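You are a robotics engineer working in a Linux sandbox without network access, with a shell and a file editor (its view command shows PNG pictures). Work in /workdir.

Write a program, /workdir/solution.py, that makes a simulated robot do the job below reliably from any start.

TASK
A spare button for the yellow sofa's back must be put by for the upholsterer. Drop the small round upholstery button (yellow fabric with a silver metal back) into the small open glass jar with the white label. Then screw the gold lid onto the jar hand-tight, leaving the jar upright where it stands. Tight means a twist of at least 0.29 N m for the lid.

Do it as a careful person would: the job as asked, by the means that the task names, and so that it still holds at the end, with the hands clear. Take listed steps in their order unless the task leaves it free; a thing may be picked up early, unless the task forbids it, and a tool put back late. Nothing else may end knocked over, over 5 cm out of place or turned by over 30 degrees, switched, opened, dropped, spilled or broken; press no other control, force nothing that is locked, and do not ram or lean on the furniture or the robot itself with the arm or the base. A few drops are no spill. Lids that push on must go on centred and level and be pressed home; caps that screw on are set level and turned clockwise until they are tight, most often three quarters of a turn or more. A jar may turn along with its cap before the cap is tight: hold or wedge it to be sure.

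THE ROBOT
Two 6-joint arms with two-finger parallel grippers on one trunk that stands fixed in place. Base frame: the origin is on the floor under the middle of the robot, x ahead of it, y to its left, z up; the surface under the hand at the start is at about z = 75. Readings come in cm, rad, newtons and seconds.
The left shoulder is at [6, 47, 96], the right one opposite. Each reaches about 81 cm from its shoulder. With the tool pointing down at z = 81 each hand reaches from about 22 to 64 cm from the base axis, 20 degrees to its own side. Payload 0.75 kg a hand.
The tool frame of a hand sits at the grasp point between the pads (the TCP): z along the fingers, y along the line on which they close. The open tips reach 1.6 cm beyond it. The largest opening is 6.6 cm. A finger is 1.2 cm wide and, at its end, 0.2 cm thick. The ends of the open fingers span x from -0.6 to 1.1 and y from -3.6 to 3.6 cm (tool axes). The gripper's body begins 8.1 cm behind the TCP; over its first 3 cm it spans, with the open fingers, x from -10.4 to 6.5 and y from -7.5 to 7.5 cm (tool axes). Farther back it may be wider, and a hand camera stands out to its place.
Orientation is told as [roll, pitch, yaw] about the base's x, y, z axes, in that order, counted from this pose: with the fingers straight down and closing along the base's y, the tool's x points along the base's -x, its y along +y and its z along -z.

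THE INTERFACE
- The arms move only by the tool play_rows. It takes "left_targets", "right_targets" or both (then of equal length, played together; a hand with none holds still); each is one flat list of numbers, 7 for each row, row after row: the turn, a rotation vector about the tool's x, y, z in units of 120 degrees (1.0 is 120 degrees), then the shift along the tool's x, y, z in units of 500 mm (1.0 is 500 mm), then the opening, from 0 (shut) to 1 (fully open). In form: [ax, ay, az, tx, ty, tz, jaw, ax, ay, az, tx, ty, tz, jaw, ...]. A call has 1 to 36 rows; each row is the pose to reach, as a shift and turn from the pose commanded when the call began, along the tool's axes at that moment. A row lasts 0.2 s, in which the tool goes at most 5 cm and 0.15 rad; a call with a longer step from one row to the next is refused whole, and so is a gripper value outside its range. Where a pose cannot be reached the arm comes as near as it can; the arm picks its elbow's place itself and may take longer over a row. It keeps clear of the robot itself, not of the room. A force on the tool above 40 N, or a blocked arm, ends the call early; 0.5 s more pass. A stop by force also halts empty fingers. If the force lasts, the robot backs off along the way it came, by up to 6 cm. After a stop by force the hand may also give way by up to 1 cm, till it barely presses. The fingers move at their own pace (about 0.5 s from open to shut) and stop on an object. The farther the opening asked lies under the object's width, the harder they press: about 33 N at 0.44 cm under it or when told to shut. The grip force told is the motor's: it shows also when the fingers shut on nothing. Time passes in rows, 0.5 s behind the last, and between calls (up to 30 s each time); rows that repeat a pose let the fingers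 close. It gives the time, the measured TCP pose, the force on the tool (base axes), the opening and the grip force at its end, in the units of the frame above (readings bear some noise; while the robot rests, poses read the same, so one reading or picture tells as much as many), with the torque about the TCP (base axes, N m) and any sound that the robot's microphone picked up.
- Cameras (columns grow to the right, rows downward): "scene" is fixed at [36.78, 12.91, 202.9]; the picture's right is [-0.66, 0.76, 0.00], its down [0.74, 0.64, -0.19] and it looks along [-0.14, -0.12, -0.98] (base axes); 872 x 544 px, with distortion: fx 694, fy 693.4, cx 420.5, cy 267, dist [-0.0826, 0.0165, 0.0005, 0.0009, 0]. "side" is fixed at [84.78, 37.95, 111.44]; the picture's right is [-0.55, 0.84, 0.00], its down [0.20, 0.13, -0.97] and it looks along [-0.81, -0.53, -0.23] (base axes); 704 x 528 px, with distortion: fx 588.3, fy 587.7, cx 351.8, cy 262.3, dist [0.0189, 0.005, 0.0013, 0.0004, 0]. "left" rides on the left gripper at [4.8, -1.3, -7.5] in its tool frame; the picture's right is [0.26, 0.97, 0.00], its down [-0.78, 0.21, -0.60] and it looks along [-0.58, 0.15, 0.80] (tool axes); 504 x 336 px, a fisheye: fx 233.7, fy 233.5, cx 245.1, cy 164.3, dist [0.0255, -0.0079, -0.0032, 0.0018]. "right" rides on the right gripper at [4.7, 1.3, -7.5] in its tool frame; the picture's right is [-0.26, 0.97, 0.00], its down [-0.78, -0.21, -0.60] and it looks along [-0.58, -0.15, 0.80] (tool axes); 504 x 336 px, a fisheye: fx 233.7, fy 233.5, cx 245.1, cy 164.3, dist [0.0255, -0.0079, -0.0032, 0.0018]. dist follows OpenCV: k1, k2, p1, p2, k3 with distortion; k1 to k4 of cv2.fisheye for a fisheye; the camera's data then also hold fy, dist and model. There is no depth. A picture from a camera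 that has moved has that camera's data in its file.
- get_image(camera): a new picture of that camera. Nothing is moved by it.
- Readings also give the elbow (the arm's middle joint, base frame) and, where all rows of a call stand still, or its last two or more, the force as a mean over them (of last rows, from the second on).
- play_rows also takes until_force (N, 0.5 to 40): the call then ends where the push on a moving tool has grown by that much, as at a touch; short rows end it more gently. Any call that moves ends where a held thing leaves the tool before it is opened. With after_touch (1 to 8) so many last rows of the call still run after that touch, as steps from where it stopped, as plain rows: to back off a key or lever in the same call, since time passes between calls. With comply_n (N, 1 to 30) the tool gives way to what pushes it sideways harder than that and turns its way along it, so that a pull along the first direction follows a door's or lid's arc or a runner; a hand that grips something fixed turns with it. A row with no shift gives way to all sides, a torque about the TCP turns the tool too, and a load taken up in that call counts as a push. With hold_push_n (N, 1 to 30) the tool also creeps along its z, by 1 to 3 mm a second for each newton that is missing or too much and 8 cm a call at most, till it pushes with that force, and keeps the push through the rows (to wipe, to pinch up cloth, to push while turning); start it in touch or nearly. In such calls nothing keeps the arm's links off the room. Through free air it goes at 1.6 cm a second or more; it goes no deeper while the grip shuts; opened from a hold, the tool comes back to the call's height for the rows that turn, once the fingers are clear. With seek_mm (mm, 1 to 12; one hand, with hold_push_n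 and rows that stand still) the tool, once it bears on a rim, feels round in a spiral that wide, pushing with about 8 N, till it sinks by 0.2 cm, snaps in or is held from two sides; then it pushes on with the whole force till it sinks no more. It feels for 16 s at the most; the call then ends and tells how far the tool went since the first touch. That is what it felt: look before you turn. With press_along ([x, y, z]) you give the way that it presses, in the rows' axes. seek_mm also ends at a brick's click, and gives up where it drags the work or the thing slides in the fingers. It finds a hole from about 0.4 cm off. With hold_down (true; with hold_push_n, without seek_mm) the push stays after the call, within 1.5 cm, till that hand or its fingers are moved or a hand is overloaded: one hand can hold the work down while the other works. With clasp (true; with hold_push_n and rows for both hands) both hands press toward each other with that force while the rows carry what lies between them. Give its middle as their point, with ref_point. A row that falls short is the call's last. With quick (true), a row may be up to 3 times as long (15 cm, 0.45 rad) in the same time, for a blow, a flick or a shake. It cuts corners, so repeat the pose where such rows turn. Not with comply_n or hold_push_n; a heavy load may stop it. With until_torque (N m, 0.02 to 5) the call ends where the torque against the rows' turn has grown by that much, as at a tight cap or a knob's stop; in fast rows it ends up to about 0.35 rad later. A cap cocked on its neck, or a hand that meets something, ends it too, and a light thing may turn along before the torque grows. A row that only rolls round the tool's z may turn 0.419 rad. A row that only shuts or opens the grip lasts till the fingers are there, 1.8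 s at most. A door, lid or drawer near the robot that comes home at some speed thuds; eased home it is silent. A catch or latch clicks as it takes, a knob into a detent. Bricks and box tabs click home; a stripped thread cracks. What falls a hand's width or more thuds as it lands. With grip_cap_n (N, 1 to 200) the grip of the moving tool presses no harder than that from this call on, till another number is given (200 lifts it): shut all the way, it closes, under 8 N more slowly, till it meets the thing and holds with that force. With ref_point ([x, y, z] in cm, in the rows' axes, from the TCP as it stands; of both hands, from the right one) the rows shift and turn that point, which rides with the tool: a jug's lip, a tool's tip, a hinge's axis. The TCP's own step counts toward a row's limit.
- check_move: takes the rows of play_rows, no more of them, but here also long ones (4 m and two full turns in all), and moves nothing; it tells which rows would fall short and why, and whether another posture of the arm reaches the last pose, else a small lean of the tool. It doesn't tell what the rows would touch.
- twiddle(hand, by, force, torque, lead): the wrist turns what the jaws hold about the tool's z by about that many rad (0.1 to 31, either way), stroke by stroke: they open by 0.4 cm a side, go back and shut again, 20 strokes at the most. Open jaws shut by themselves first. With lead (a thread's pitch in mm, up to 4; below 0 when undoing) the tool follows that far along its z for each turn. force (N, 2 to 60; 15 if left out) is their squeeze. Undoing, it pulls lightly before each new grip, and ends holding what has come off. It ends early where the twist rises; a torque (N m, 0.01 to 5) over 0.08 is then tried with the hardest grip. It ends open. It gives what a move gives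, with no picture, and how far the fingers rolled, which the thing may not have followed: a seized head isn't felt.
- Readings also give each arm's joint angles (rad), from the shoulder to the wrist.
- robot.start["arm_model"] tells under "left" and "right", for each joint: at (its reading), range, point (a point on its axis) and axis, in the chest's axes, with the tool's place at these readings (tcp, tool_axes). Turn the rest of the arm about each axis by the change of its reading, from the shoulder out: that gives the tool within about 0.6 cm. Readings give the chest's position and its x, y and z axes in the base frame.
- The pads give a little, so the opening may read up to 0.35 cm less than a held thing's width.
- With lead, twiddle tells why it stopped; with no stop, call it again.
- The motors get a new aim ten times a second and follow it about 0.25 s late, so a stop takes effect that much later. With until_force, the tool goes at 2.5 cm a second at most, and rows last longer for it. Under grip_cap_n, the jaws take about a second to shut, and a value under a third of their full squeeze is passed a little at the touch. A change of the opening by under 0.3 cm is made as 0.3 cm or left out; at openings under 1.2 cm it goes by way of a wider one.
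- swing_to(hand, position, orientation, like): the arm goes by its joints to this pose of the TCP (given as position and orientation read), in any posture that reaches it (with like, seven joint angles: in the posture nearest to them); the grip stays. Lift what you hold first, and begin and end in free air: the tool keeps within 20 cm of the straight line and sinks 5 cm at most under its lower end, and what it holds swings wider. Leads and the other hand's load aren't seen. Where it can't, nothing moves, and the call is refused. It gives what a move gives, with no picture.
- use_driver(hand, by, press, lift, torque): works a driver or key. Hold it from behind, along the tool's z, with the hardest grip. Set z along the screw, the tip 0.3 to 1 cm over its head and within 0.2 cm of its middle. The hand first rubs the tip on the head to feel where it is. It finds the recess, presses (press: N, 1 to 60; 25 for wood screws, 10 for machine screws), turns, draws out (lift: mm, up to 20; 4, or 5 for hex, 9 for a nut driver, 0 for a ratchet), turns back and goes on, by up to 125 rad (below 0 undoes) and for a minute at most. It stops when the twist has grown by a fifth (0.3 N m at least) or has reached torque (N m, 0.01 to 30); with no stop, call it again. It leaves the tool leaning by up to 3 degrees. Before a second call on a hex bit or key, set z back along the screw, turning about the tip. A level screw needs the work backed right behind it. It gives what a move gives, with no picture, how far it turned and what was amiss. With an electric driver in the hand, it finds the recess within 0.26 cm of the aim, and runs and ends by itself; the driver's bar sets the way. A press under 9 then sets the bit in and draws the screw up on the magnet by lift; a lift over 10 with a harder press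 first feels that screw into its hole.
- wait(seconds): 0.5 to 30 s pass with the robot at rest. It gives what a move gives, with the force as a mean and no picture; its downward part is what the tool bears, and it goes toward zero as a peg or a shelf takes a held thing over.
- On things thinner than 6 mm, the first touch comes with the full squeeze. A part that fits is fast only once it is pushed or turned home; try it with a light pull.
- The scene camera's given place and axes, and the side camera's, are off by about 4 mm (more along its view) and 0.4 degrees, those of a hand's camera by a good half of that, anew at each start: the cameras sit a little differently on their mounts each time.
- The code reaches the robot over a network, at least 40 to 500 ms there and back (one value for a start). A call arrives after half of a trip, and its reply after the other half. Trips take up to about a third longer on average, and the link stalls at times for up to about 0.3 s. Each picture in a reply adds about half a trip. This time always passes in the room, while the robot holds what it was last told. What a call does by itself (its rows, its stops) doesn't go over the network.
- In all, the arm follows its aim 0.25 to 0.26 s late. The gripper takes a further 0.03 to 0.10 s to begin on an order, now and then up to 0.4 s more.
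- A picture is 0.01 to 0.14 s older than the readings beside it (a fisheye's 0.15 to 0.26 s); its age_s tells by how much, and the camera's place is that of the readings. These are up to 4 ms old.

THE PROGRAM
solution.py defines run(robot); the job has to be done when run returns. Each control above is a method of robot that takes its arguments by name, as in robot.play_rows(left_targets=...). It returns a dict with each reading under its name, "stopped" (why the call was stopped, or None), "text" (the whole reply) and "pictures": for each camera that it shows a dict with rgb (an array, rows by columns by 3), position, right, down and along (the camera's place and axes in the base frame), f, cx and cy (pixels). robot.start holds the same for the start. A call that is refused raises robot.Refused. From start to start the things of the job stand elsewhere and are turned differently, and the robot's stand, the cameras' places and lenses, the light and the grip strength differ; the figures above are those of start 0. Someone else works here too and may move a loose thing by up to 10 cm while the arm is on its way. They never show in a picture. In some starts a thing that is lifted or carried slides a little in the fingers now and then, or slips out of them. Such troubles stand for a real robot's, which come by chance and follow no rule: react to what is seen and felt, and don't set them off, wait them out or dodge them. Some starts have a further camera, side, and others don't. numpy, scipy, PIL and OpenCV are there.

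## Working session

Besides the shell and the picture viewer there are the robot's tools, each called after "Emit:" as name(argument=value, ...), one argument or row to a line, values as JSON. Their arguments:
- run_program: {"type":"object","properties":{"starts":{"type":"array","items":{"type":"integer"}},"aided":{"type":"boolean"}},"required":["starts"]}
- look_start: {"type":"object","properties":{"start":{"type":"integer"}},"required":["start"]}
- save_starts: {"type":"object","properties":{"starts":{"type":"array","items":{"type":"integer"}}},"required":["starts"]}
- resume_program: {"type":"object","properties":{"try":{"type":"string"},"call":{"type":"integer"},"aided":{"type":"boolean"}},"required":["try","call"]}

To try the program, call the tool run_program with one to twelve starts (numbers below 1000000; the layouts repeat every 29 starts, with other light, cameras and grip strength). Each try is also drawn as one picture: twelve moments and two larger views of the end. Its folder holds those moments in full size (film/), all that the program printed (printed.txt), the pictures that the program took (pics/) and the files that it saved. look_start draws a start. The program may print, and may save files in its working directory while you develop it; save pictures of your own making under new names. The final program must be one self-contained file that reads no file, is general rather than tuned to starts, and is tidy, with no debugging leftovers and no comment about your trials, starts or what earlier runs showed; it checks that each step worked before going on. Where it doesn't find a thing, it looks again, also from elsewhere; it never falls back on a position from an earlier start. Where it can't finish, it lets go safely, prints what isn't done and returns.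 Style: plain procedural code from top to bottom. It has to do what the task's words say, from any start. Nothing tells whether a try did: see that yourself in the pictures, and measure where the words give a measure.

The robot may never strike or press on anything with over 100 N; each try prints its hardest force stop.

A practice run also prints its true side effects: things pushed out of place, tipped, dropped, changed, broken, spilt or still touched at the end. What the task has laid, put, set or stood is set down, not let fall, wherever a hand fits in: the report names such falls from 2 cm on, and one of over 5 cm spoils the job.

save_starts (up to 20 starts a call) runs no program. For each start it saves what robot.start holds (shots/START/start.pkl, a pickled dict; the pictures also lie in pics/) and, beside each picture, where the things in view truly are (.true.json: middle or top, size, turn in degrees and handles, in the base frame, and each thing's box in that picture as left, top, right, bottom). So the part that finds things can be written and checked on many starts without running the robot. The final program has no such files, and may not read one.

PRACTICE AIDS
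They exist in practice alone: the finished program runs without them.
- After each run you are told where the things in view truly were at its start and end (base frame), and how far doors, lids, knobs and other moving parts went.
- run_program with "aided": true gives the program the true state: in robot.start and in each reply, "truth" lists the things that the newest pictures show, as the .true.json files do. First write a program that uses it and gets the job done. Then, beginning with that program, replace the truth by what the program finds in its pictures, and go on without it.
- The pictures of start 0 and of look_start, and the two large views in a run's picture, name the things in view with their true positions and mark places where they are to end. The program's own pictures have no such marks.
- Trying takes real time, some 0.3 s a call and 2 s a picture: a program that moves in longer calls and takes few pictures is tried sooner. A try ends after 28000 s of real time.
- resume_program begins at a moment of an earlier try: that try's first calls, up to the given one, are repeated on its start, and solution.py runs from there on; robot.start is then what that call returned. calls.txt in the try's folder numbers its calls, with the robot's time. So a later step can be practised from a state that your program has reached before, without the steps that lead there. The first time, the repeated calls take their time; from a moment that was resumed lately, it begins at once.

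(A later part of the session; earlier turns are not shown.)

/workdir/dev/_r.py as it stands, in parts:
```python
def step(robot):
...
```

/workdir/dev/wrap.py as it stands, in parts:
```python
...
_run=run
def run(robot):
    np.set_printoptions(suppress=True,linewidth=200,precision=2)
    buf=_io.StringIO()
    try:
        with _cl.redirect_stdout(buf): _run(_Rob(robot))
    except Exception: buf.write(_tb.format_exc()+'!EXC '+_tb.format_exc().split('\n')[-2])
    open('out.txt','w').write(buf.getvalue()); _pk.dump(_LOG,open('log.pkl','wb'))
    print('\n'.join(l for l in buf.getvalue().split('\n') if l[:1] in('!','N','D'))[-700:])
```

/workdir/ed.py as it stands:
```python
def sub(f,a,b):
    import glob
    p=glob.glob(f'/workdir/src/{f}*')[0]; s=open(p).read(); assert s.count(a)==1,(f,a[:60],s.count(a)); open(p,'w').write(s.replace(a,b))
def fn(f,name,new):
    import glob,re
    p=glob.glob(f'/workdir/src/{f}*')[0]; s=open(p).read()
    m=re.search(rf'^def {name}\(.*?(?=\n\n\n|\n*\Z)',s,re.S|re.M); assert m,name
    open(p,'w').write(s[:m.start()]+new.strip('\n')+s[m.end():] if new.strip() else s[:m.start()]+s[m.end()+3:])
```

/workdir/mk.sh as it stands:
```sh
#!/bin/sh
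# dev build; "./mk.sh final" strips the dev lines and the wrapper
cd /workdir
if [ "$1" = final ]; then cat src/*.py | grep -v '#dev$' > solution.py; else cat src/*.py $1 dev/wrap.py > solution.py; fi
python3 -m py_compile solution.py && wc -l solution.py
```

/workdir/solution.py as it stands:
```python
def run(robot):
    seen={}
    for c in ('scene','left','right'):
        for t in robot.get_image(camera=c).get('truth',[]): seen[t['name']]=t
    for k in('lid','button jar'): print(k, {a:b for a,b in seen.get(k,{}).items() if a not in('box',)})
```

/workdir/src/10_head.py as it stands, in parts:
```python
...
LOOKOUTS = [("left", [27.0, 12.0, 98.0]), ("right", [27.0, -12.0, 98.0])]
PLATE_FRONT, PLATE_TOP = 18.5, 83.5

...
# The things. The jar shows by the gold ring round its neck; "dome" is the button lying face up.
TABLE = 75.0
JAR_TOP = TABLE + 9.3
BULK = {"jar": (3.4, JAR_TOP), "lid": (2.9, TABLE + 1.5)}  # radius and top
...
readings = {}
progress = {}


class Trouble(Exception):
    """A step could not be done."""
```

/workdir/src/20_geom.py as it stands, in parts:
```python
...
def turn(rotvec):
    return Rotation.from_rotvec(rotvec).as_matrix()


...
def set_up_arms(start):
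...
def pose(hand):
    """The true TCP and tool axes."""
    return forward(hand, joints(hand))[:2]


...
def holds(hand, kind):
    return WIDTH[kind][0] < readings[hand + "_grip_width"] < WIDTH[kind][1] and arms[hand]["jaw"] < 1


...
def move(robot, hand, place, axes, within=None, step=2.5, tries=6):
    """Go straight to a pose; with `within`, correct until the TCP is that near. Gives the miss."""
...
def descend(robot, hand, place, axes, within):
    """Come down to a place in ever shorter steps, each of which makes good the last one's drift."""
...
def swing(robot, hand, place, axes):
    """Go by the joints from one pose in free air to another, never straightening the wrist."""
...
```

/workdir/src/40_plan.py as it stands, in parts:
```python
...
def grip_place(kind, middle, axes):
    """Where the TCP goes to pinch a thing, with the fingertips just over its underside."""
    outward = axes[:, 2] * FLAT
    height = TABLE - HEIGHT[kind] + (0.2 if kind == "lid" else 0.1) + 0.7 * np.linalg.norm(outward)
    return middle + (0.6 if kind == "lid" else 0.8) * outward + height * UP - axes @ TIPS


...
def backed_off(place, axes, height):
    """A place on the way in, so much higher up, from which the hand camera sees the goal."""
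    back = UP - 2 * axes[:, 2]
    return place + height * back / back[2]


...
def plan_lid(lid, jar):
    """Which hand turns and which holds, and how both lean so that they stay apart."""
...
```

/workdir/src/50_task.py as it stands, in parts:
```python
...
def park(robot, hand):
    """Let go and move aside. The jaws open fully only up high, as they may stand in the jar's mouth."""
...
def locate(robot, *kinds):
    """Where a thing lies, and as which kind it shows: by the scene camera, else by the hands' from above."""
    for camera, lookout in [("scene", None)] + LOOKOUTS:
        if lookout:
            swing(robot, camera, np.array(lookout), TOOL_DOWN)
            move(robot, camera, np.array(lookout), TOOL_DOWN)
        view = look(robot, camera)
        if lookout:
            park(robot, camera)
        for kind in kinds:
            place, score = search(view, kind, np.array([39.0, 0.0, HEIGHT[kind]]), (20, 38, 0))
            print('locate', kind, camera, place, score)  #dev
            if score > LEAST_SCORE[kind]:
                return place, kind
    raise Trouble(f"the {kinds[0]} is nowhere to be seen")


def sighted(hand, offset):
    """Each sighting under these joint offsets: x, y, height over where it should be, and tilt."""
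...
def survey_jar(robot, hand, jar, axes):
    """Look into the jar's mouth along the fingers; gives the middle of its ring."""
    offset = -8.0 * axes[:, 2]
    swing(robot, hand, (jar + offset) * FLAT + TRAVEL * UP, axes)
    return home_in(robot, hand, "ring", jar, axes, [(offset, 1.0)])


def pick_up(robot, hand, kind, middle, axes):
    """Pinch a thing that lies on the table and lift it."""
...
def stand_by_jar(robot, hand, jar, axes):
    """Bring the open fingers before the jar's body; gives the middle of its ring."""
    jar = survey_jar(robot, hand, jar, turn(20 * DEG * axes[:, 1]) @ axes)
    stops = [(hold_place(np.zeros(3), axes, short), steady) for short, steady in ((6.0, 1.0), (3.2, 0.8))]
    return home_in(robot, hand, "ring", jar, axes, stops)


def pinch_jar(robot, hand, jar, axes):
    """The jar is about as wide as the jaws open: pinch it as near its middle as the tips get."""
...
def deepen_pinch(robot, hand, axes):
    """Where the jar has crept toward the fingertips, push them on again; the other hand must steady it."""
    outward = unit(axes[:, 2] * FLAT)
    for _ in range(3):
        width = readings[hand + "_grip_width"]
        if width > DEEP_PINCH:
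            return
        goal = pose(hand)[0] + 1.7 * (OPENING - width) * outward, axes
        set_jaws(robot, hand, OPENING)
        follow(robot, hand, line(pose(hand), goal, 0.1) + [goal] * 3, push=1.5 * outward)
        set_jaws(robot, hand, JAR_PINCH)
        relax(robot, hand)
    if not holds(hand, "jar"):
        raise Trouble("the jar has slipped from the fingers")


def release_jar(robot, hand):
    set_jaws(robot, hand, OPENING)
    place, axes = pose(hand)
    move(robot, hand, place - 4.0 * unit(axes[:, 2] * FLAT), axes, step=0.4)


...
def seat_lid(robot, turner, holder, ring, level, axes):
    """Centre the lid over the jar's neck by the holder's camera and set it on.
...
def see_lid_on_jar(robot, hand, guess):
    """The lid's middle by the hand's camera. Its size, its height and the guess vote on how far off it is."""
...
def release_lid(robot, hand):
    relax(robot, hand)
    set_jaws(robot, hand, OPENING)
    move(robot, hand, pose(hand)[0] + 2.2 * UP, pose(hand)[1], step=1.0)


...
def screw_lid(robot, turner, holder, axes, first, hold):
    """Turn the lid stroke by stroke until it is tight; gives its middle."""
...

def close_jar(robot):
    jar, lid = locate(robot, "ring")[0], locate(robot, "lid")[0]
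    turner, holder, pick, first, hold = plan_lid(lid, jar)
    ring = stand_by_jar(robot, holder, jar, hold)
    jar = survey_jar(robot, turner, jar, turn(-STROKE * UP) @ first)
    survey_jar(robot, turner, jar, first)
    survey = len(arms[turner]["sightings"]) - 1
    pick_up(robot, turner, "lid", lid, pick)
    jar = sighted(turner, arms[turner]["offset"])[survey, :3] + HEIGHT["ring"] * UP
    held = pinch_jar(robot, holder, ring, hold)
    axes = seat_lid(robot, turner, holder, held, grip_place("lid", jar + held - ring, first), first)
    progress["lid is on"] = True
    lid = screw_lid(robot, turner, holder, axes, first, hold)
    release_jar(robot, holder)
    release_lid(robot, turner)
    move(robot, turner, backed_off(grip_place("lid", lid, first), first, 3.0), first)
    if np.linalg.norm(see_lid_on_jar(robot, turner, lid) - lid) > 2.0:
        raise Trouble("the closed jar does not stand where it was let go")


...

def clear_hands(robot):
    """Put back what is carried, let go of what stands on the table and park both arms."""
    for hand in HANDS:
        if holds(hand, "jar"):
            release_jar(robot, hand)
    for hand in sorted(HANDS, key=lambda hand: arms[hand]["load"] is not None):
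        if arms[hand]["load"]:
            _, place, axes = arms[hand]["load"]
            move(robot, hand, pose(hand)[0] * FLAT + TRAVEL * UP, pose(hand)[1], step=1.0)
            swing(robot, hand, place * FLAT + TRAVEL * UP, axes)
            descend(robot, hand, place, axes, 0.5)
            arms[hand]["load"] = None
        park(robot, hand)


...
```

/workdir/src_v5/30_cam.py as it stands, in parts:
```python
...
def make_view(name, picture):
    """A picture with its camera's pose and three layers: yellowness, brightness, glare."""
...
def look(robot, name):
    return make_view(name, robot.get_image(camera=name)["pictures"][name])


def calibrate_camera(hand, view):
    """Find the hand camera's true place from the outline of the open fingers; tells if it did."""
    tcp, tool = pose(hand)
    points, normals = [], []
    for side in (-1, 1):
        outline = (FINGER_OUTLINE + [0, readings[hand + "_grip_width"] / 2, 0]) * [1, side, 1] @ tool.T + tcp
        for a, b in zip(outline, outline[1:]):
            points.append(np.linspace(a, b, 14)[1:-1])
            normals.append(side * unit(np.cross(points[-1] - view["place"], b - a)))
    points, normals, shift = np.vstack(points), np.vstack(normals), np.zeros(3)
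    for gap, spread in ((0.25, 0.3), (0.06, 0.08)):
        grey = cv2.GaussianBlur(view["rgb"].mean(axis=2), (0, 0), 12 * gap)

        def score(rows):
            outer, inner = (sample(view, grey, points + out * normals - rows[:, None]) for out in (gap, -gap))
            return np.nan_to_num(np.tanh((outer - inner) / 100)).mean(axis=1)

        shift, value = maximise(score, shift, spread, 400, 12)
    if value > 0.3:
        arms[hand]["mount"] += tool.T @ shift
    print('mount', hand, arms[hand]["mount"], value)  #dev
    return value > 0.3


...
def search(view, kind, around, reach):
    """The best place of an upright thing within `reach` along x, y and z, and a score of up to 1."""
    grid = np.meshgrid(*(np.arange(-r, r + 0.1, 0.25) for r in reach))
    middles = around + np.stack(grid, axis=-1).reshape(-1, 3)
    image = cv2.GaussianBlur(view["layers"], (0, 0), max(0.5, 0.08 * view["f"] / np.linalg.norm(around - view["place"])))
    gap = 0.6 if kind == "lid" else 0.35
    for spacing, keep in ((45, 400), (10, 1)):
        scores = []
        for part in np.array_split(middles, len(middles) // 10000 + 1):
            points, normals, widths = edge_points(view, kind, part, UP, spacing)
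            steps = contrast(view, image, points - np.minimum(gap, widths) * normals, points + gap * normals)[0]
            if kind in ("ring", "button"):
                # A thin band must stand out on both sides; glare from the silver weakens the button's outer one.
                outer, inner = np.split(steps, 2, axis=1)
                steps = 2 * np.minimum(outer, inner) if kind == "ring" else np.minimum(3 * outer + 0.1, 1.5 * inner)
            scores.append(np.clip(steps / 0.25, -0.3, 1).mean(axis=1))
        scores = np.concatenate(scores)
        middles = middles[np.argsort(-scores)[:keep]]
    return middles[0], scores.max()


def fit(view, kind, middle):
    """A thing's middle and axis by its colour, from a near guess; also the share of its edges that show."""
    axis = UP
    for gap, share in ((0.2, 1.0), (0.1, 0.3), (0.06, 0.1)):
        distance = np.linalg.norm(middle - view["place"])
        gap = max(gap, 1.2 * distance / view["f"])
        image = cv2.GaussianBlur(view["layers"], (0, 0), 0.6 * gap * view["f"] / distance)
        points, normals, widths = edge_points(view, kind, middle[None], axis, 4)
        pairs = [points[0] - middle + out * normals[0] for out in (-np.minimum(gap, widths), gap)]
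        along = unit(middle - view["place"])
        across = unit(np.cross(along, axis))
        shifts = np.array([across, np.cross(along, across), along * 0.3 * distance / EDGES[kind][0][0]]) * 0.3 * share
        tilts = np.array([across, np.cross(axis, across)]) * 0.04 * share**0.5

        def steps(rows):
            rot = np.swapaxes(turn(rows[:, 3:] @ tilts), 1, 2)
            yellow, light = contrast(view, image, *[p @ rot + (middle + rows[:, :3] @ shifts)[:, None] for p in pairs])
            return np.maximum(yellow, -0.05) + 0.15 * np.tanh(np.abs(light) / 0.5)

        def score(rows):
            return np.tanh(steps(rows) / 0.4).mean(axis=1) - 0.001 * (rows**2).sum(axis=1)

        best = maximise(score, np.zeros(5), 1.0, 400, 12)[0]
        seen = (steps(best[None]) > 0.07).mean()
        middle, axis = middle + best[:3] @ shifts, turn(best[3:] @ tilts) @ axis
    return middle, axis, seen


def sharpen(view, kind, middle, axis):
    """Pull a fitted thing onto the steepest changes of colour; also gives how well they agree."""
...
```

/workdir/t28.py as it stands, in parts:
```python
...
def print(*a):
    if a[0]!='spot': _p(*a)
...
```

View /workdir/v/a.png

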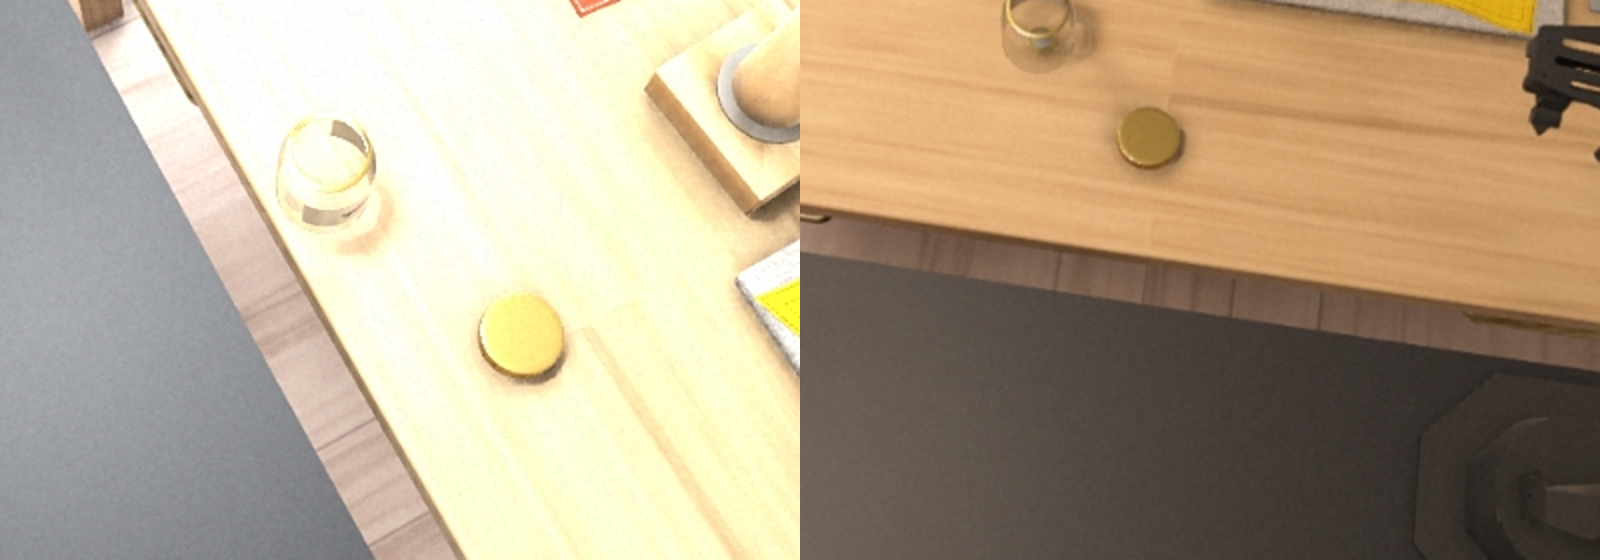

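Emit:
resume_program(
  try="037_start54",
  call=100,
  aided=true,
)

```text
start 54: the program ran to its end; ended at 157 s after 3 calls; force stops 0; side effects: button jar is still touched; button jar/cap is still touched; picture: runs/038_start54/film.png
truly, at the start (base frame, cm): upholstery button middle [34.4, 18.8, 75.8], turned 49.0 degrees; button jar middle [39.3, -1.3, 79.6], turned 64.0 degrees; lid middle [35.0, -12.0, 75.7], turned -90.0 degrees; spare sofa leg middle [60.0, -6.0, 87.9], turned -86.0 degrees; spare corner block middle [60.0, -6.0, 76.9], turned -86.0 degrees
truly, at the end (base frame, cm): upholstery button middle [39.0, -1.1, 76.2], turned 100.0 degrees; button jar middle [39.2, -1.3, 79.6], turned 64.0 degrees; lid middle [39.2, -1.3, 84.2], turned -111.0 degrees; spare corner block middle [60.0, -6.0, 76.9], turned -86.0 degrees; spare sofa leg middle [60.0, -6.0, 87.9], turned -86.0 degrees; fabric swatch middle [59.6, 12.9, 75.1], its own corners [[53.4, 19.8, 75.2], [52.8, 6.8, 75.1], [65.7, 6.1, 75.1], [66.3, 19.1, 75.1]], 100% lying open; sewing drawer middle [47.0, 24.7, 63.7], slid to 0.0 (shut 0.0, open 32.0); fabric swatch middle [59.6, 28.9, 75.1], its own corners [[52.9, 35.3, 75.1], [53.3, 22.4, 75.1], [66.2, 22.6, 75.1], [65.8, 35.5, 75.1]], 100% lying open; pressing board middle [62.8, -33.0, 75.7], turned -90.0 degrees; armrest cover middle [63.0, -33.4, 76.5], its own corners [[50.6, -17.7, 76.5], [50.7, -47.1, 76.5], [73.4, -48.1, 76.9], [73.4, -18.9, 76.6]], 100% lying open
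truly, parts that move: linen drawer slides from 0 (shut) to 320 (open) mm: 0 at the start, 0 to 0 on the way, 0 at the end; sewing drawer slides from 0 (shut) to 320 (open) mm: 0 at the start, 0 to 0 on the way, 0 at the end; dial turns from 0 (shut) to 355 (open) degrees: 0 at the start, 0 to 0 on the way, 0 at the end
lid {'name': 'lid', 'centre': [39.2, -1.3, 84.2], 'size': [5.8, 5.7, 1.5], 'yaw': -111.0, 'tilt': 0, 'foot_top_z': [83.4, 85.0]}
button jar {'name': 'button jar', 'centre': [39.2, -1.3, 79.6], 'size': [6.8, 6.8, 9.3], 'yaw': 64.0, 'tilt': 0, 'foot_top_z': [75.0, 84.3]}
```

Emit:
resume_program(
  try="037_start59",
  call=115,
  aided=true,
)

```text
start 59: the program ran to its end; ended at 186 s after 3 calls; force stops 0; side effects: button jar is still touched; button jar/cap is still touched; picture: runs/039_start59/film.png
truly, at the start (base frame, cm): upholstery button middle [47.8, 15.1, 75.8], turned -159.0 degrees; button jar middle [28.3, 3.9, 79.6], turned 43.0 degrees; lid middle [35.0, -12.0, 75.7], turned -90.0 degrees; spare sofa leg middle [60.0, -6.0, 87.9], turned -86.0 degrees; spare corner block middle [60.0, -6.0, 76.9], turned -86.0 degrees; fabric swatch middle [59.6, 12.9, 75.1], its own corners [[53.4, 19.8, 75.2], [52.8, 6.8, 75.1], [65.7, 6.1, 75.1], [66.3, 19.1, 75.1]], 100% lying open; fabric swatch middle [59.6, 28.9, 75.1], its own corners [[52.9, 35.3, 75.1], [53.3, 22.4, 75.1], [66.2, 22.6, 75.1], [65.8, 35.5, 75.1]], 100% lying open; sewing drawer middle [47.0, 24.7, 63.7], slid to 0.0 (shut 0.0, open 32.0)
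truly, at the end (base frame, cm): upholstery button middle [27.8, 4.0, 76.3], turned -164.0 degrees; button jar middle [27.9, 3.9, 79.7], turned 39.0 degrees; lid middle [27.9, 3.9, 84.2], turned -30.0 degrees; sewing drawer middle [47.0, 24.7, 63.7], slid to 0.0 (shut 0.0, open 32.0); fabric swatch middle [59.6, 12.9, 75.1], its own corners [[53.4, 19.8, 75.2], [52.8, 6.8, 75.1], [65.7, 6.1, 75.1], [66.3, 19.1, 75.1]], 100% lying open; spare corner block middle [60.0, -6.0, 76.9], turned -86.0 degrees; spare sofa leg middle [60.0, -6.0, 87.9], turned -86.0 degrees; fabric swatch middle [59.6, 28.9, 75.1], its own corners [[52.9, 35.3, 75.1], [53.3, 22.4, 75.1], [66.2, 22.6, 75.1], [65.8, 35.5, 75.1]], 100% lying open
truly, parts that move: sewing drawer slides from 0 (shut) to 320 (open) mm: 0 at the start, 0 to 0 on the way, 0 at the end; dial turns from 0 (shut) to 355 (open) degrees: 0 at the start, 0 to 0 on the way, 0 at the end; sticky lint roll turns from 0 (shut) to 360 (open) degrees: -0 at the start, -0 to -0 on the way, -0 at the end
lid {'name': 'lid', 'centre': [27.9, 3.9, 84.2], 'size': [5.8, 5.7, 1.5], 'yaw': -30.0, 'tilt': 1, 'foot_top_z': [83.4, 85.0]}
button jar {'name': 'button jar', 'centre': [27.9, 3.9, 79.7], 'size': [6.8, 6.8, 9.3], 'yaw': 39.0, 'tilt': 1, 'foot_top_z': [75.0, 84.4]}
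```

```bash
cd /workdir && cp -r src src_v6 && grep -h '^mount' runs/02[478]*/out.txt runs/037*/out.txt | awk '{print $NF}' | sort -n | head -4; python3 - <<'E'
from ed import *
import re,glob
fn('50','close_jar','''
def put_lid_on(robot):
    """Hold the jar with one hand and set the lid on with the other; gives the hands and their axes."""
    jar, lid = locate(robot, "ring")[0], locate(robot, "lid")[0]
    turner, holder, pick, first, hold = plan_lid(lid, jar)
    ring = stand_by_jar(robot, holder, jar, hold)
    jar = survey_jar(robot, turner, jar, turn(-STROKE * UP) @ first)
    survey_jar(robot, turner, jar, first)
    survey = len(arms[turner]["sightings"]) - 1
    pick_up(robot, turner, "lid", lid, pick)
    jar = sighted(turner, arms[turner]["offset"])[survey, :3] + HEIGHT["ring"] * UP
    held = pinch_jar(robot, holder, ring, hold)
    axes = seat_lid(robot, turner, holder, held, grip_place("lid", jar + held - ring, first), first)
    return turner, holder, axes, first, hold


def leave_jar(robot, turner, holder, lid, axes):
    """Let go of the closed jar and see that it stands."""
    release_jar(robot, holder)
    release_lid(robot, turner)
    move(robot, turner, backed_off(grip_place("lid", lid, axes), axes, 3.0), axes)
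    if np.linalg.norm(see_lid_on_jar(robot, turner, lid) - lid) > 2.0:
        raise Trouble("the jar has moved as it was let go")
''')
fn('50','clear_hands','''
def put_back(robot, hand):
    """Set what the hand carries down where it was taken."""
    _, place, axes = arms[hand]["load"]
    move(robot, hand, pose(hand)[0] * FLAT + TRAVEL * UP, pose(hand)[1], step=1.0)
    swing(robot, hand, place * FLAT + TRAVEL * UP, axes)
    descend(robot, hand, place, axes, 0.5)
    arms[hand]["load"] = None


def clear_hands(robot):
    """Let go of the jar, put back what is carried and park both arms."""
    for hand in sorted(HANDS, key=lambda hand: (arms[hand]["load"] is not None, not holds(hand, "jar"))):
        for _ in range(3):
            try:
                if holds(hand, "jar"):
                    release_jar(robot, hand)
                if arms[hand]["load"]:
                    put_back(robot, hand)
                park(robot, hand)
                break
            except (Trouble, robot.Refused) as trouble:
                print(f"The {hand} hand is not clear: {trouble}.")


def persist(robot, step):
    """Do a step; after a trouble, clear the hands and begin it anew from a fresh look."""
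    for _ in range(5):
        try:
            return step(robot)
        except (Trouble, robot.Refused) as trouble:
            print(f"Trying again: {trouble}.")
            clear_hands(robot)
    return step(robot)
''')
fn('50','run','''
def run(robot):
    set_up_arms(robot.start)
    for hand in HANDS:
        calibrate_camera(hand, make_view(hand, robot.start["pictures"][hand]))
    clear_hands(robot)
    try:
        lacking = "the button is not in the jar and the lid is not on"
        persist(robot, drop_button)
        lacking = "the lid is not on the jar"
        turner, holder, axes, first, hold = persist(robot, put_lid_on)
        lacking = "the lid is not screwed tight"
        lid = screw_lid(robot, turner, holder, axes, first, hold)
        lacking = "the closed jar is not seen standing in its place"
        leave_jar(robot, turner, holder, lid, first)
    except (Trouble, robot.Refused) as trouble:
        print(f"Not done: {lacking} ({trouble}).")
    clear_hands(robot)
''')
sub('10','progress = {}\n','')
sub('30','open fingers; tells if it did."""','open fingers."""')
sub('30','    return value > 0.3\n','')
sub('50','''    for _ in range(3):
        release_lid(robot, hand)
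        move(robot, hand, lid + backed_off(offset, axes, 2.5), axes)
        lid = see_lid_on_jar(robot, hand, lid)
''','''    for height in (2.5, 3.0, 4.0, 2.5):
        release_lid(robot, hand)
        move(robot, hand, lid + backed_off(offset, axes, height), axes)
        try:
            lid = see_lid_on_jar(robot, hand, lid)
        except Trouble:
            continue
''')
for p in glob.glob('src/*.py'):
    s=open(p).read(); open(p,'w').write(s.replace('"dome"','"face-up button"'))
sub('10','''# The things. The jar shows by the gold ring round its neck; "face-up button" is the button lying face up.''','''# The things. The jar shows by the gold ring round its neck; the plain "button" lies silver side up.''')
sub('10','PLATE_FRONT, PLATE_TOP = 18.5, 83.5','''PLATE_FRONT, PLATE_TOP = 18.5, 83.5  # the plate that carries the arms
WORK_MIDDLE, WORK_REACH = np.array([39.0, 0.0, 0.0]), (20, 38, 0)  # the table that they can work on''')
sub('50','np.array([39.0, 0.0, HEIGHT[kind]]), (20, 38, 0))','WORK_MIDDLE + HEIGHT[kind] * UP, WORK_REACH)')
E
sed -i "s/in('!','N','D')/in('!','N','T')/" dev/wrap.py; ./mk.sh final; python3 -m pyflakes solution.py; awk 'length>115{print FILENAME": "FNR": "length}' solution.py; for w in $(grep -oE '\b[A-Z][A-Z_]{2,}\b' solution.py | sort -u); do n=$(grep -cw $w solution.py); [ $n -lt 2 ] && echo unused $w; done; for w in $(grep -oP '^def \K\w+' solution.py); do n=$(grep -cw $w solution.py); [ $n -lt 2 ] && echo unused $w; done
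```

```text
0.5266812
0.57700527
0.5812137
0.585095
979 solution.py
solution.py: 429: 121
solution.py: 439: 116
solution.py: 457: 118
solution.py: 462: 119
solution.py: 861: 116
unused INTER_LINEAR
unused heading
unused run
python3.13: No module named pyflakes
```

```bash
cd /workdir && python3 - <<'E'
from ed import *
fn('20','heading','')
sub('30','''    image = cv2.GaussianBlur(view["layers"], (0, 0), max(0.5, 0.08 * view["f"] / np.linalg.norm(around - view["place"])))
''','''    blur = max(0.5, 0.08 * view["f"] / np.linalg.norm(around - view["place"]))
    image = cv2.GaussianBlur(view["layers"], (0, 0), blur)
''')
sub('30','''        shifts = np.array([across, np.cross(along, across), along * 0.3 * distance / EDGES[kind][0][0]]) * 0.3 * share
''','''        depth = along * 0.3 * distance / EDGES[kind][0][0]
        shifts = np.array([across, np.cross(along, across), depth]) * 0.3 * share
''')
sub('30','''            if kind in ("ring", "button"):
                # A thin band must stand out on both sides; glare from the silver weakens the button's outer one.
                outer, inner = np.split(steps, 2, axis=1)
                steps = 2 * np.minimum(outer, inner) if kind == "ring" else np.minimum(3 * outer + 0.1, 1.5 * inner)
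''','''            # A thin band must stand out on both sides; glare from the silver weakens the button's outer one.
            if kind == "ring":
                steps = 2 * np.minimum(*np.split(steps, 2, axis=1))
            elif kind == "button":
                outer, inner = np.split(steps, 2, axis=1)
                steps = np.minimum(3 * outer + 0.1, 1.5 * inner)
''')
sub('50','> 0.55 for kind in ("button", "face-up button"))','> 0.55 for kind in BUTTON_KINDS)')
sub('50','locate(robot, "button", "face-up button")','locate(robot, *BUTTON_KINDS)')
sub('10','TABLE = 75.0\n','BUTTON_KINDS = ("button", "face-up button")\nTABLE = 75.0\n')
E
./mk.sh final; sed -n 1,75p solution.py; sed -n '/^def withdraw/,/^def sighted/p;/the button$/,/^def stand_by/p' solution.py; grep -n 'print(\|agree\|guess' solution.py
```

```text
980 solution.py
"""Drop the upholstery button into the glass jar and screw the gold lid on.

Lengths are in cm, angles in rad, forces in N. Places are in the base frame.
"""
from functools import partial

import cv2
import numpy as np
from scipy.optimize import least_squares
from scipy.spatial.transform import Rotation

HANDS = ("left", "right")
UP = np.array([0.0, 0.0, 1.0])
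FLAT = np.array([1.0, 1.0, 0.0])
DEG = np.pi / 180

# The arms
TOOL_DOWN = np.diag([-1.0, 1.0, -1.0])
JOINTS = [0, 1, 3, 4, 5, 6]
# Friction holds a joint still while its aim leads it by less than these angles, back or ahead.
DEAD_BAND = np.array([[-0.12, -1.65, -0.5, -0.35, -0.45, -0.3], [0.12, 0.55, 0.5, 0.35, 0.3, 0.3]]) * DEG
STIFFNESS = np.array([60, 130, 220, 12, 37, 11])  # N m per rad
OFFSET_SPREAD = np.array([0.8, 1.0, 1.4, 2.3, 1.8, 3.2]) * DEG
WRIST = 20.0
PARK = {"left": [30.0, 42.0, 103.0], "right": [30.0, -42.0, 103.0]}
LOOKOUTS = [("left", [27.0, 12.0, 98.0]), ("right", [27.0, -12.0, 98.0])]
PLATE_FRONT, PLATE_TOP = 18.5, 83.5  # the plate that carries the arms
WORK_MIDDLE, WORK_REACH = np.array([39.0, 0.0, 0.0]), (20, 38, 0)  # the table that they can work on

# The grippers, in their tool frame
OPENING = 6.6
TIPS = np.array([0.4, 0.0, 1.6])
FINGER_OUTLINE = np.array([[1.44, 1.59, -1.4], [0.91, 0.0, 1.6], [-0.12, 0.0, 1.6], [-1.11, 0.24, -1.4]])
GRIPPER = np.array([[x, y, -8.5] for x in (-3.0, 3.4) for y in (-7.5, -4.0, 0.0, 4.0, 7.5)]
                   + [[x, y, -4.5] for x in (-2.4, 2.9) for y in (-6.5, 6.5)] + [[0, -4, 0], [0, 4, 0]]
                   + [[6.5, 0, -8], [-7, 0, -10], [-11, 0, -10], [3.4, 0, -15], [3.4, 0, -22]])

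# The things. The jar shows by the gold ring round its neck; the plain "button" lies silver side up.
BUTTON_KINDS = ("button", "face-up button")
TABLE = 75.0
JAR_TOP = TABLE + 9.3
BULK = {"jar": (3.4, JAR_TOP), "lid": (2.9, TABLE + 1.5)}  # radius and top
HEIGHT = {"ring": TABLE + 7.8, "lid": TABLE + 0.75, "lid's top": TABLE + 9.1,
          "button": TABLE + 0.5, "face-up button": TABLE + 0.9}
WIDTH = {"lid": (5.2, 6.0), "button": (0.7, 3.1), "face-up button": (0.7, 3.1), "jar": (6.18, 6.7)}
LEAST_SCORE = {"lid": 0.75, "button": 0.72, "face-up button": 0.85, "ring": 0.5}
FIRM, GENTLE = 200, 16
JAR_PINCH, DEEP_PINCH = 6.05, 6.42  # the opening asked on the jar, and the least one of a good hold
TRAVEL = JAR_TOP + 8.0
HOLD_LEAN = 65 * DEG
STROKE, STROKE_STEPS = 60 * DEG, 8
PRESS = -6.5 * UP
TIGHT = 0.29  # N m

arms = {}
readings = {}


class Trouble(Exception):
    """A step could not be done."""


# ---------------------------------------------------------------- geometry

def unit(v):
    return v / (np.linalg.norm(v, axis=-1, keepdims=True) + 1e-12)


def turn(rotvec):
    return Rotation.from_rotvec(rotvec).as_matrix()


def turn_of(matrix):
    return Rotation.from_matrix(matrix).as_rotvec()

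def withdraw(robot, hand):
    """Back out the way in and rise over everything."""
    place, axes = pose(hand)
    if place[2] < TRAVEL - 2:
        back = backed_off(place, axes, min(6.0, TRAVEL - place[2])), axes
        follow(robot, hand, line((place, axes), back, 1.5) + line(back, (back[0] * FLAT + TRAVEL * UP, axes)))


def park(robot, hand):
    """Let go and move aside. The jaws open fully only up high, as they may stand in the jar's mouth."""
    if arms[hand]["jaw"] < 1:
        set_jaws(robot, hand, min(OPENING, readings[hand + "_grip_width"] + 0.9))
    withdraw(robot, hand)
    arms[hand]["jaw"] = 1.0
    swing(robot, hand, np.array(PARK[hand]), TOOL_DOWN)


def relax(robot, hand):
    """Take the strain out of the joints, so that the hand neither creeps nor springs away."""
    low, high = arms[hand]["band"]
    arms[hand]["lead"] = low + (high - low) * [0.5, 0.65, 0.5, 0.5, 0.5, 0.5]
    follow(robot, hand, [pose(hand)], push=np.zeros(3))


def locate(robot, *kinds):
    """Where a thing lies, and as which kind it shows: by the scene camera, else by the hands' from above."""
    for camera, lookout in [("scene", None)] + LOOKOUTS:
        if lookout:
            swing(robot, camera, np.array(lookout), TOOL_DOWN)
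            move(robot, camera, np.array(lookout), TOOL_DOWN)
        view = look(robot, camera)
        if lookout:
            park(robot, camera)
        for kind in kinds:
            place, score = search(view, kind, WORK_MIDDLE + HEIGHT[kind] * UP, WORK_REACH)
            if score > LEAST_SCORE[kind]:
                return place, kind
    raise Trouble(f"the {kinds[0]} is nowhere to be seen")


def sighted(hand, offset):
# -------------------------------------------------------------- the button

def button_lies_in(robot, jar):
    """Whether the scene camera shows the button on the jar's floor, either way up."""
    view, floor = look(robot, "scene"), jar * FLAT + (TABLE + 1.0) * UP
    return any(search(view, kind, floor, (2.0, 2.0, 0))[1] > 0.55 for kind in BUTTON_KINDS)


def drop_button(robot):
    jar, lid = locate(robot, "ring")[0], locate(robot, "lid")[0]
    button, kind = locate(robot, *BUTTON_KINDS)
    if np.linalg.norm((button - jar)[:2]) < BULK["jar"][0] - 0.7:
        return
    hand, pick, drop = plan_button(kind, button, jar, lid)
    ring = survey_jar(robot, hand, jar, drop)
    pick_up(robot, hand, kind, button, pick)
    offset = drop_place(np.zeros(3), drop)
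    ring = survey_jar(robot, hand, ring, drop)
    ring = home_in(robot, hand, "ring", ring, drop, [(offset + 1.5 * UP, 0.4)])
    descend(robot, hand, ring + offset, drop, 0.2)
    arms[hand]["load"] = None
    park(robot, hand)
    if not button_lies_in(robot, jar):
        raise Trouble("the button does not show in the jar")


# --------------------------------------------------------- holding the jar

def stand_by_jar(robot, hand, jar, axes):
447:    """A thing's middle and axis by its colour, from a near guess; also the share of its edges that show."""
476:    """Pull a fitted thing onto the steepest changes of colour; also gives how well they agree."""
496:    """A thing's middle and axis in a close picture, from a near guess."""
503:        middle, axis, agree = max((sharpen(view, kind, middle + 0.04 * k * ray, axis) for k in range(-2, 3)),
657:def see(robot, hand, kind, guess):
660:    middle = search(view, kind, guess, (3.5, 3.5, 1.5))[0]
665:    if np.linalg.norm(middle - guess) > 4:
822:def see_lid_on_jar(robot, hand, guess):
823:    """The lid's middle by the hand's camera. Its size, its height and the guess vote on how far off it is."""
825:    ray = measure(view, "lid's top", guess, 0.5)[0] - view["place"]
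827:    by_guess = (guess - view["place"]) @ ray / (ray @ ray)
828:    return view["place"] + np.median([1.0, by_height, by_guess]) * ray
950:                print(f"The {hand} hand is not clear: {trouble}.")
959:            print(f"Trying again: {trouble}.")
979:        print(f"Not done: {lacking} ({trouble}).")
```

```bash
cd /workdir && python3 - <<'E'
from ed import *
sub('30','''        middle, axis, agree = max((sharpen(view, kind, middle + 0.04 * k * ray, axis) for k in range(-2, 3)),
                                  key=lambda found: found[2])
''','''        fits = [sharpen(view, kind, middle + 0.04 * k * ray, axis) for k in range(-2, 3)]
        middle, axis, _ = max(fits, key=lambda found: found[2])
        agree = _  #dev
''')
E
cat res.py; ls dev; cat dev/e9.py 2>/dev/null | head -20
```

```text
# res.py run call devfile : builds solution.py that restores the arm state after that call and runs step(robot)
import pickle,sys,base64,os
run,n,f=sys.argv[1],int(sys.argv[2]),sys.argv[3]
L=pickle.load(open(f'/workdir/runs/{run}/log.pkl','rb'))
st={k:v for k,v in L[0][2].items() if k not in('pictures','truth','text')}
blob=base64.b64encode(pickle.dumps((st,L[n+1][3],L[n+1][4]))).decode()
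open('/workdir/dev/_r.py','w').write(open(f).read()+f'''
def run(robot):
    import pickle,base64
    st,rd,ar=pickle.loads(base64.b64decode("{blob}"))
    set_up_arms(st); readings.update(rd)
    for h in ar: arms[h].update(ar[h])
    step(robot)
''')
os.system('/workdir/mk.sh dev/_r.py')
_r.py
base.py
boxes.py
cam.py
ds.py
e1.py
e2.py
e20.py
e21.py
e22.py
e23.py
e3.py
e4.py
e5.py
e6.py
e7.py
e8.py
kin.py
lib.py
obs.py
old_grain_cam.py
reg.py
sub.py
truth.py
wrap.py
```

```bash
cd /workdir && cat > dev/e24.py <<'E'
def step(robot):
    arms['left']['jaw']=0.0
    clear_hands(robot)
    persist(robot, drop_button)
    turner, holder, axes, first, hold = persist(robot, put_lid_on)
    lid = screw_lid(robot, turner, holder, axes, first, hold)
    leave_jar(robot, turner, holder, lid, first)
    clear_hands(robot)
E
python3 res.py 028_start47 72 dev/e24.py
```

```text
1051 solution.py
```

Emit:
resume_program(
  try="028_start47",
  call=72,
  aided=true,
)

```text
start 47: the program ran to its end; ended at 384 s after 190 calls; force stops 0; side effects: none; picture: runs/040_start47/film.png
truly, at the start (base frame, cm): upholstery button middle [46.1, 6.6, 75.8], turned -144.0 degrees; button jar middle [40.8, -5.1, 79.6], turned -124.0 degrees; lid middle [35.0, -17.0, 75.7], turned -90.0 degrees; spare sofa leg middle [60.0, -11.0, 87.9], turned -86.0 degrees; spare corner block middle [60.0, -11.0, 76.9], turned -86.0 degrees; fabric swatch middle [59.6, 7.9, 75.1], its own corners [[53.4, 14.8, 75.2], [52.8, 1.8, 75.1], [65.7, 1.1, 75.1], [66.3, 14.1, 75.1]], 100% lying open
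truly, at the end (base frame, cm): upholstery button middle [40.4, -5.2, 76.0], turned -141.0 degrees; button jar middle [40.8, -5.5, 79.6], turned -129.0 degrees; fabric swatch middle [59.6, 39.9, 75.1], its own corners [[53.6, 47.0, 75.1], [52.6, 34.1, 75.1], [65.5, 32.9, 75.1], [66.5, 45.8, 75.2]], 100% lying open; armrest cover middle [63.0, -38.4, 76.5], its own corners [[50.6, -22.7, 76.5], [50.7, -52.1, 76.5], [73.4, -53.1, 76.9], [73.4, -23.9, 76.6]], 100% lying open; lid middle [40.8, -5.5, 83.9], turned -2.0 degrees; pressing board middle [62.8, -38.0, 75.7], turned -90.0 degrees; fabric swatch middle [59.6, 55.9, 75.1], its own corners [[52.8, 62.2, 75.1], [53.4, 49.3, 75.1], [66.3, 49.7, 75.1], [65.7, 62.6, 75.1]], 100% lying open; fabric swatch middle [59.6, 23.9, 75.1], its own corners [[52.9, 30.3, 75.1], [53.3, 17.4, 75.1], [66.2, 17.6, 75.1], [65.8, 30.5, 75.1]], 100% lying open
truly, parts that move: dial turns from 0 (shut) to 355 (open) degrees: 0 at the start, 0 to 0 on the way, 0 at the end; sticky lint roll turns from 0 (shut) to 360 (open) degrees: -0 at the start, -0 to -0 on the way, -0 at the end
!seat [0.18 0.14 2.28] [0.2 0.1 2.2]
!seat [-0.06 -0.1   1.49] [0.1 0.  1.4]
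!tight 271.0 [-0.03  0.05  0.21  0.37  0.53  0.59]
```

```bash
cd /workdir && grep -v lag runs/040_start47/out.txt | head -28 | cut -c1-170; ./mk.sh
```

```text
  #1 t113 l1 p[40.08 -5.16 85.94] F[-3.4 2.8 -1.9] T[-0.25 -0.27 -0.03] w0.79 g0 u[40.4 -4.9 76.0]y-135.0t145 j[40.8 -5.1 79.6]y-124.0t0 l[35.0 -17.0 75.7]y-90.0t0
  #2 t114 l6 p[39.13 -3.72 92.08] F[0.4 0.4 -7.2] T[-0.33 -0.11 -0.01] w0.79 g0 
  #3 t119 l20 p[30.39 42.6 103.07] F[12.0 -3.0 3.0] T[-0.11 -0.39 -0.02] w6.6 g0 
  #4 t120 r1 p[29.79 -42.1 102.88] F[12.5 1.6 3.3] T[0.07 0.07 0.0] w6.6 g0 
  #5 pic scene
locate ring scene [41.25 -5.5  82.8 ] 0.9929229
  #6 pic scene
locate lid scene [ 35.75 -17.75  75.75] 1.0
  #7 pic scene
locate button scene [56.   23.25 75.5 ] 0.5760672
locate face-up button scene [40.75 -5.25 75.9 ] 1.0
  #8 pic scene
locate ring scene [41.25 -5.5  82.8 ] 0.9927257
  #9 pic scene
locate lid scene [ 35.5  -17.25  75.75] 1.0
  #10 t130 l19 p[42.09 -0.04 91.85] F[-10.2 10.1 2.0] T[0.25 0.18 -0.29] w6.6 g0 
  #11 t131 l4 p[42.34 0.15 87.8] F[2.5 -2.4 4.8] T[0.18 0.18 -0.34] w6.6 g0 
  #12 pic left
spot ring [39.65 -5.44 82.99] d [-0.1   0.31  0.19] tilt [ 0.88 -0.08] seen 0.89 agree 0.50
offset left [ 0.   -0.22  0.15  2.25  0.32 -0.43] res [0.16 0.43 0.2 ]
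  #13 t133 l3 p[40.84 0.5 87.44] F[13.9 -10.6 -5.3] T[0.13 0.14 -0.32] w6.6 g0 
  #14 t135 l3 p[41.14 0.4 88.05] F[9.5 -8.7 -6.0] T[0.13 0.18 -0.26] w6.6 g0 
  #15 pic left
spot ring [39.69 -5.59 82.9 ] d [-0.01  0.4   0.19] tilt [0.4  0.71] seen 0.89 agree 0.50
offset left [ 0.   -0.3   0.31  2.12  0.18 -0.32] res [0.04 0.37 0.57]
  #16 t137 l6 p[40.57 1.59 80.23] F[0.0 -1.1 4.8] T[0.36 -0.25 0.22] w6.6 g0 
  #17 pic left
spot ring [39.78 -5.53 82.92] d [ 0.06  1.24 -0.17] tilt [0.43 0.42] seen 0.94 agree 0.60
1036 solution.py
```

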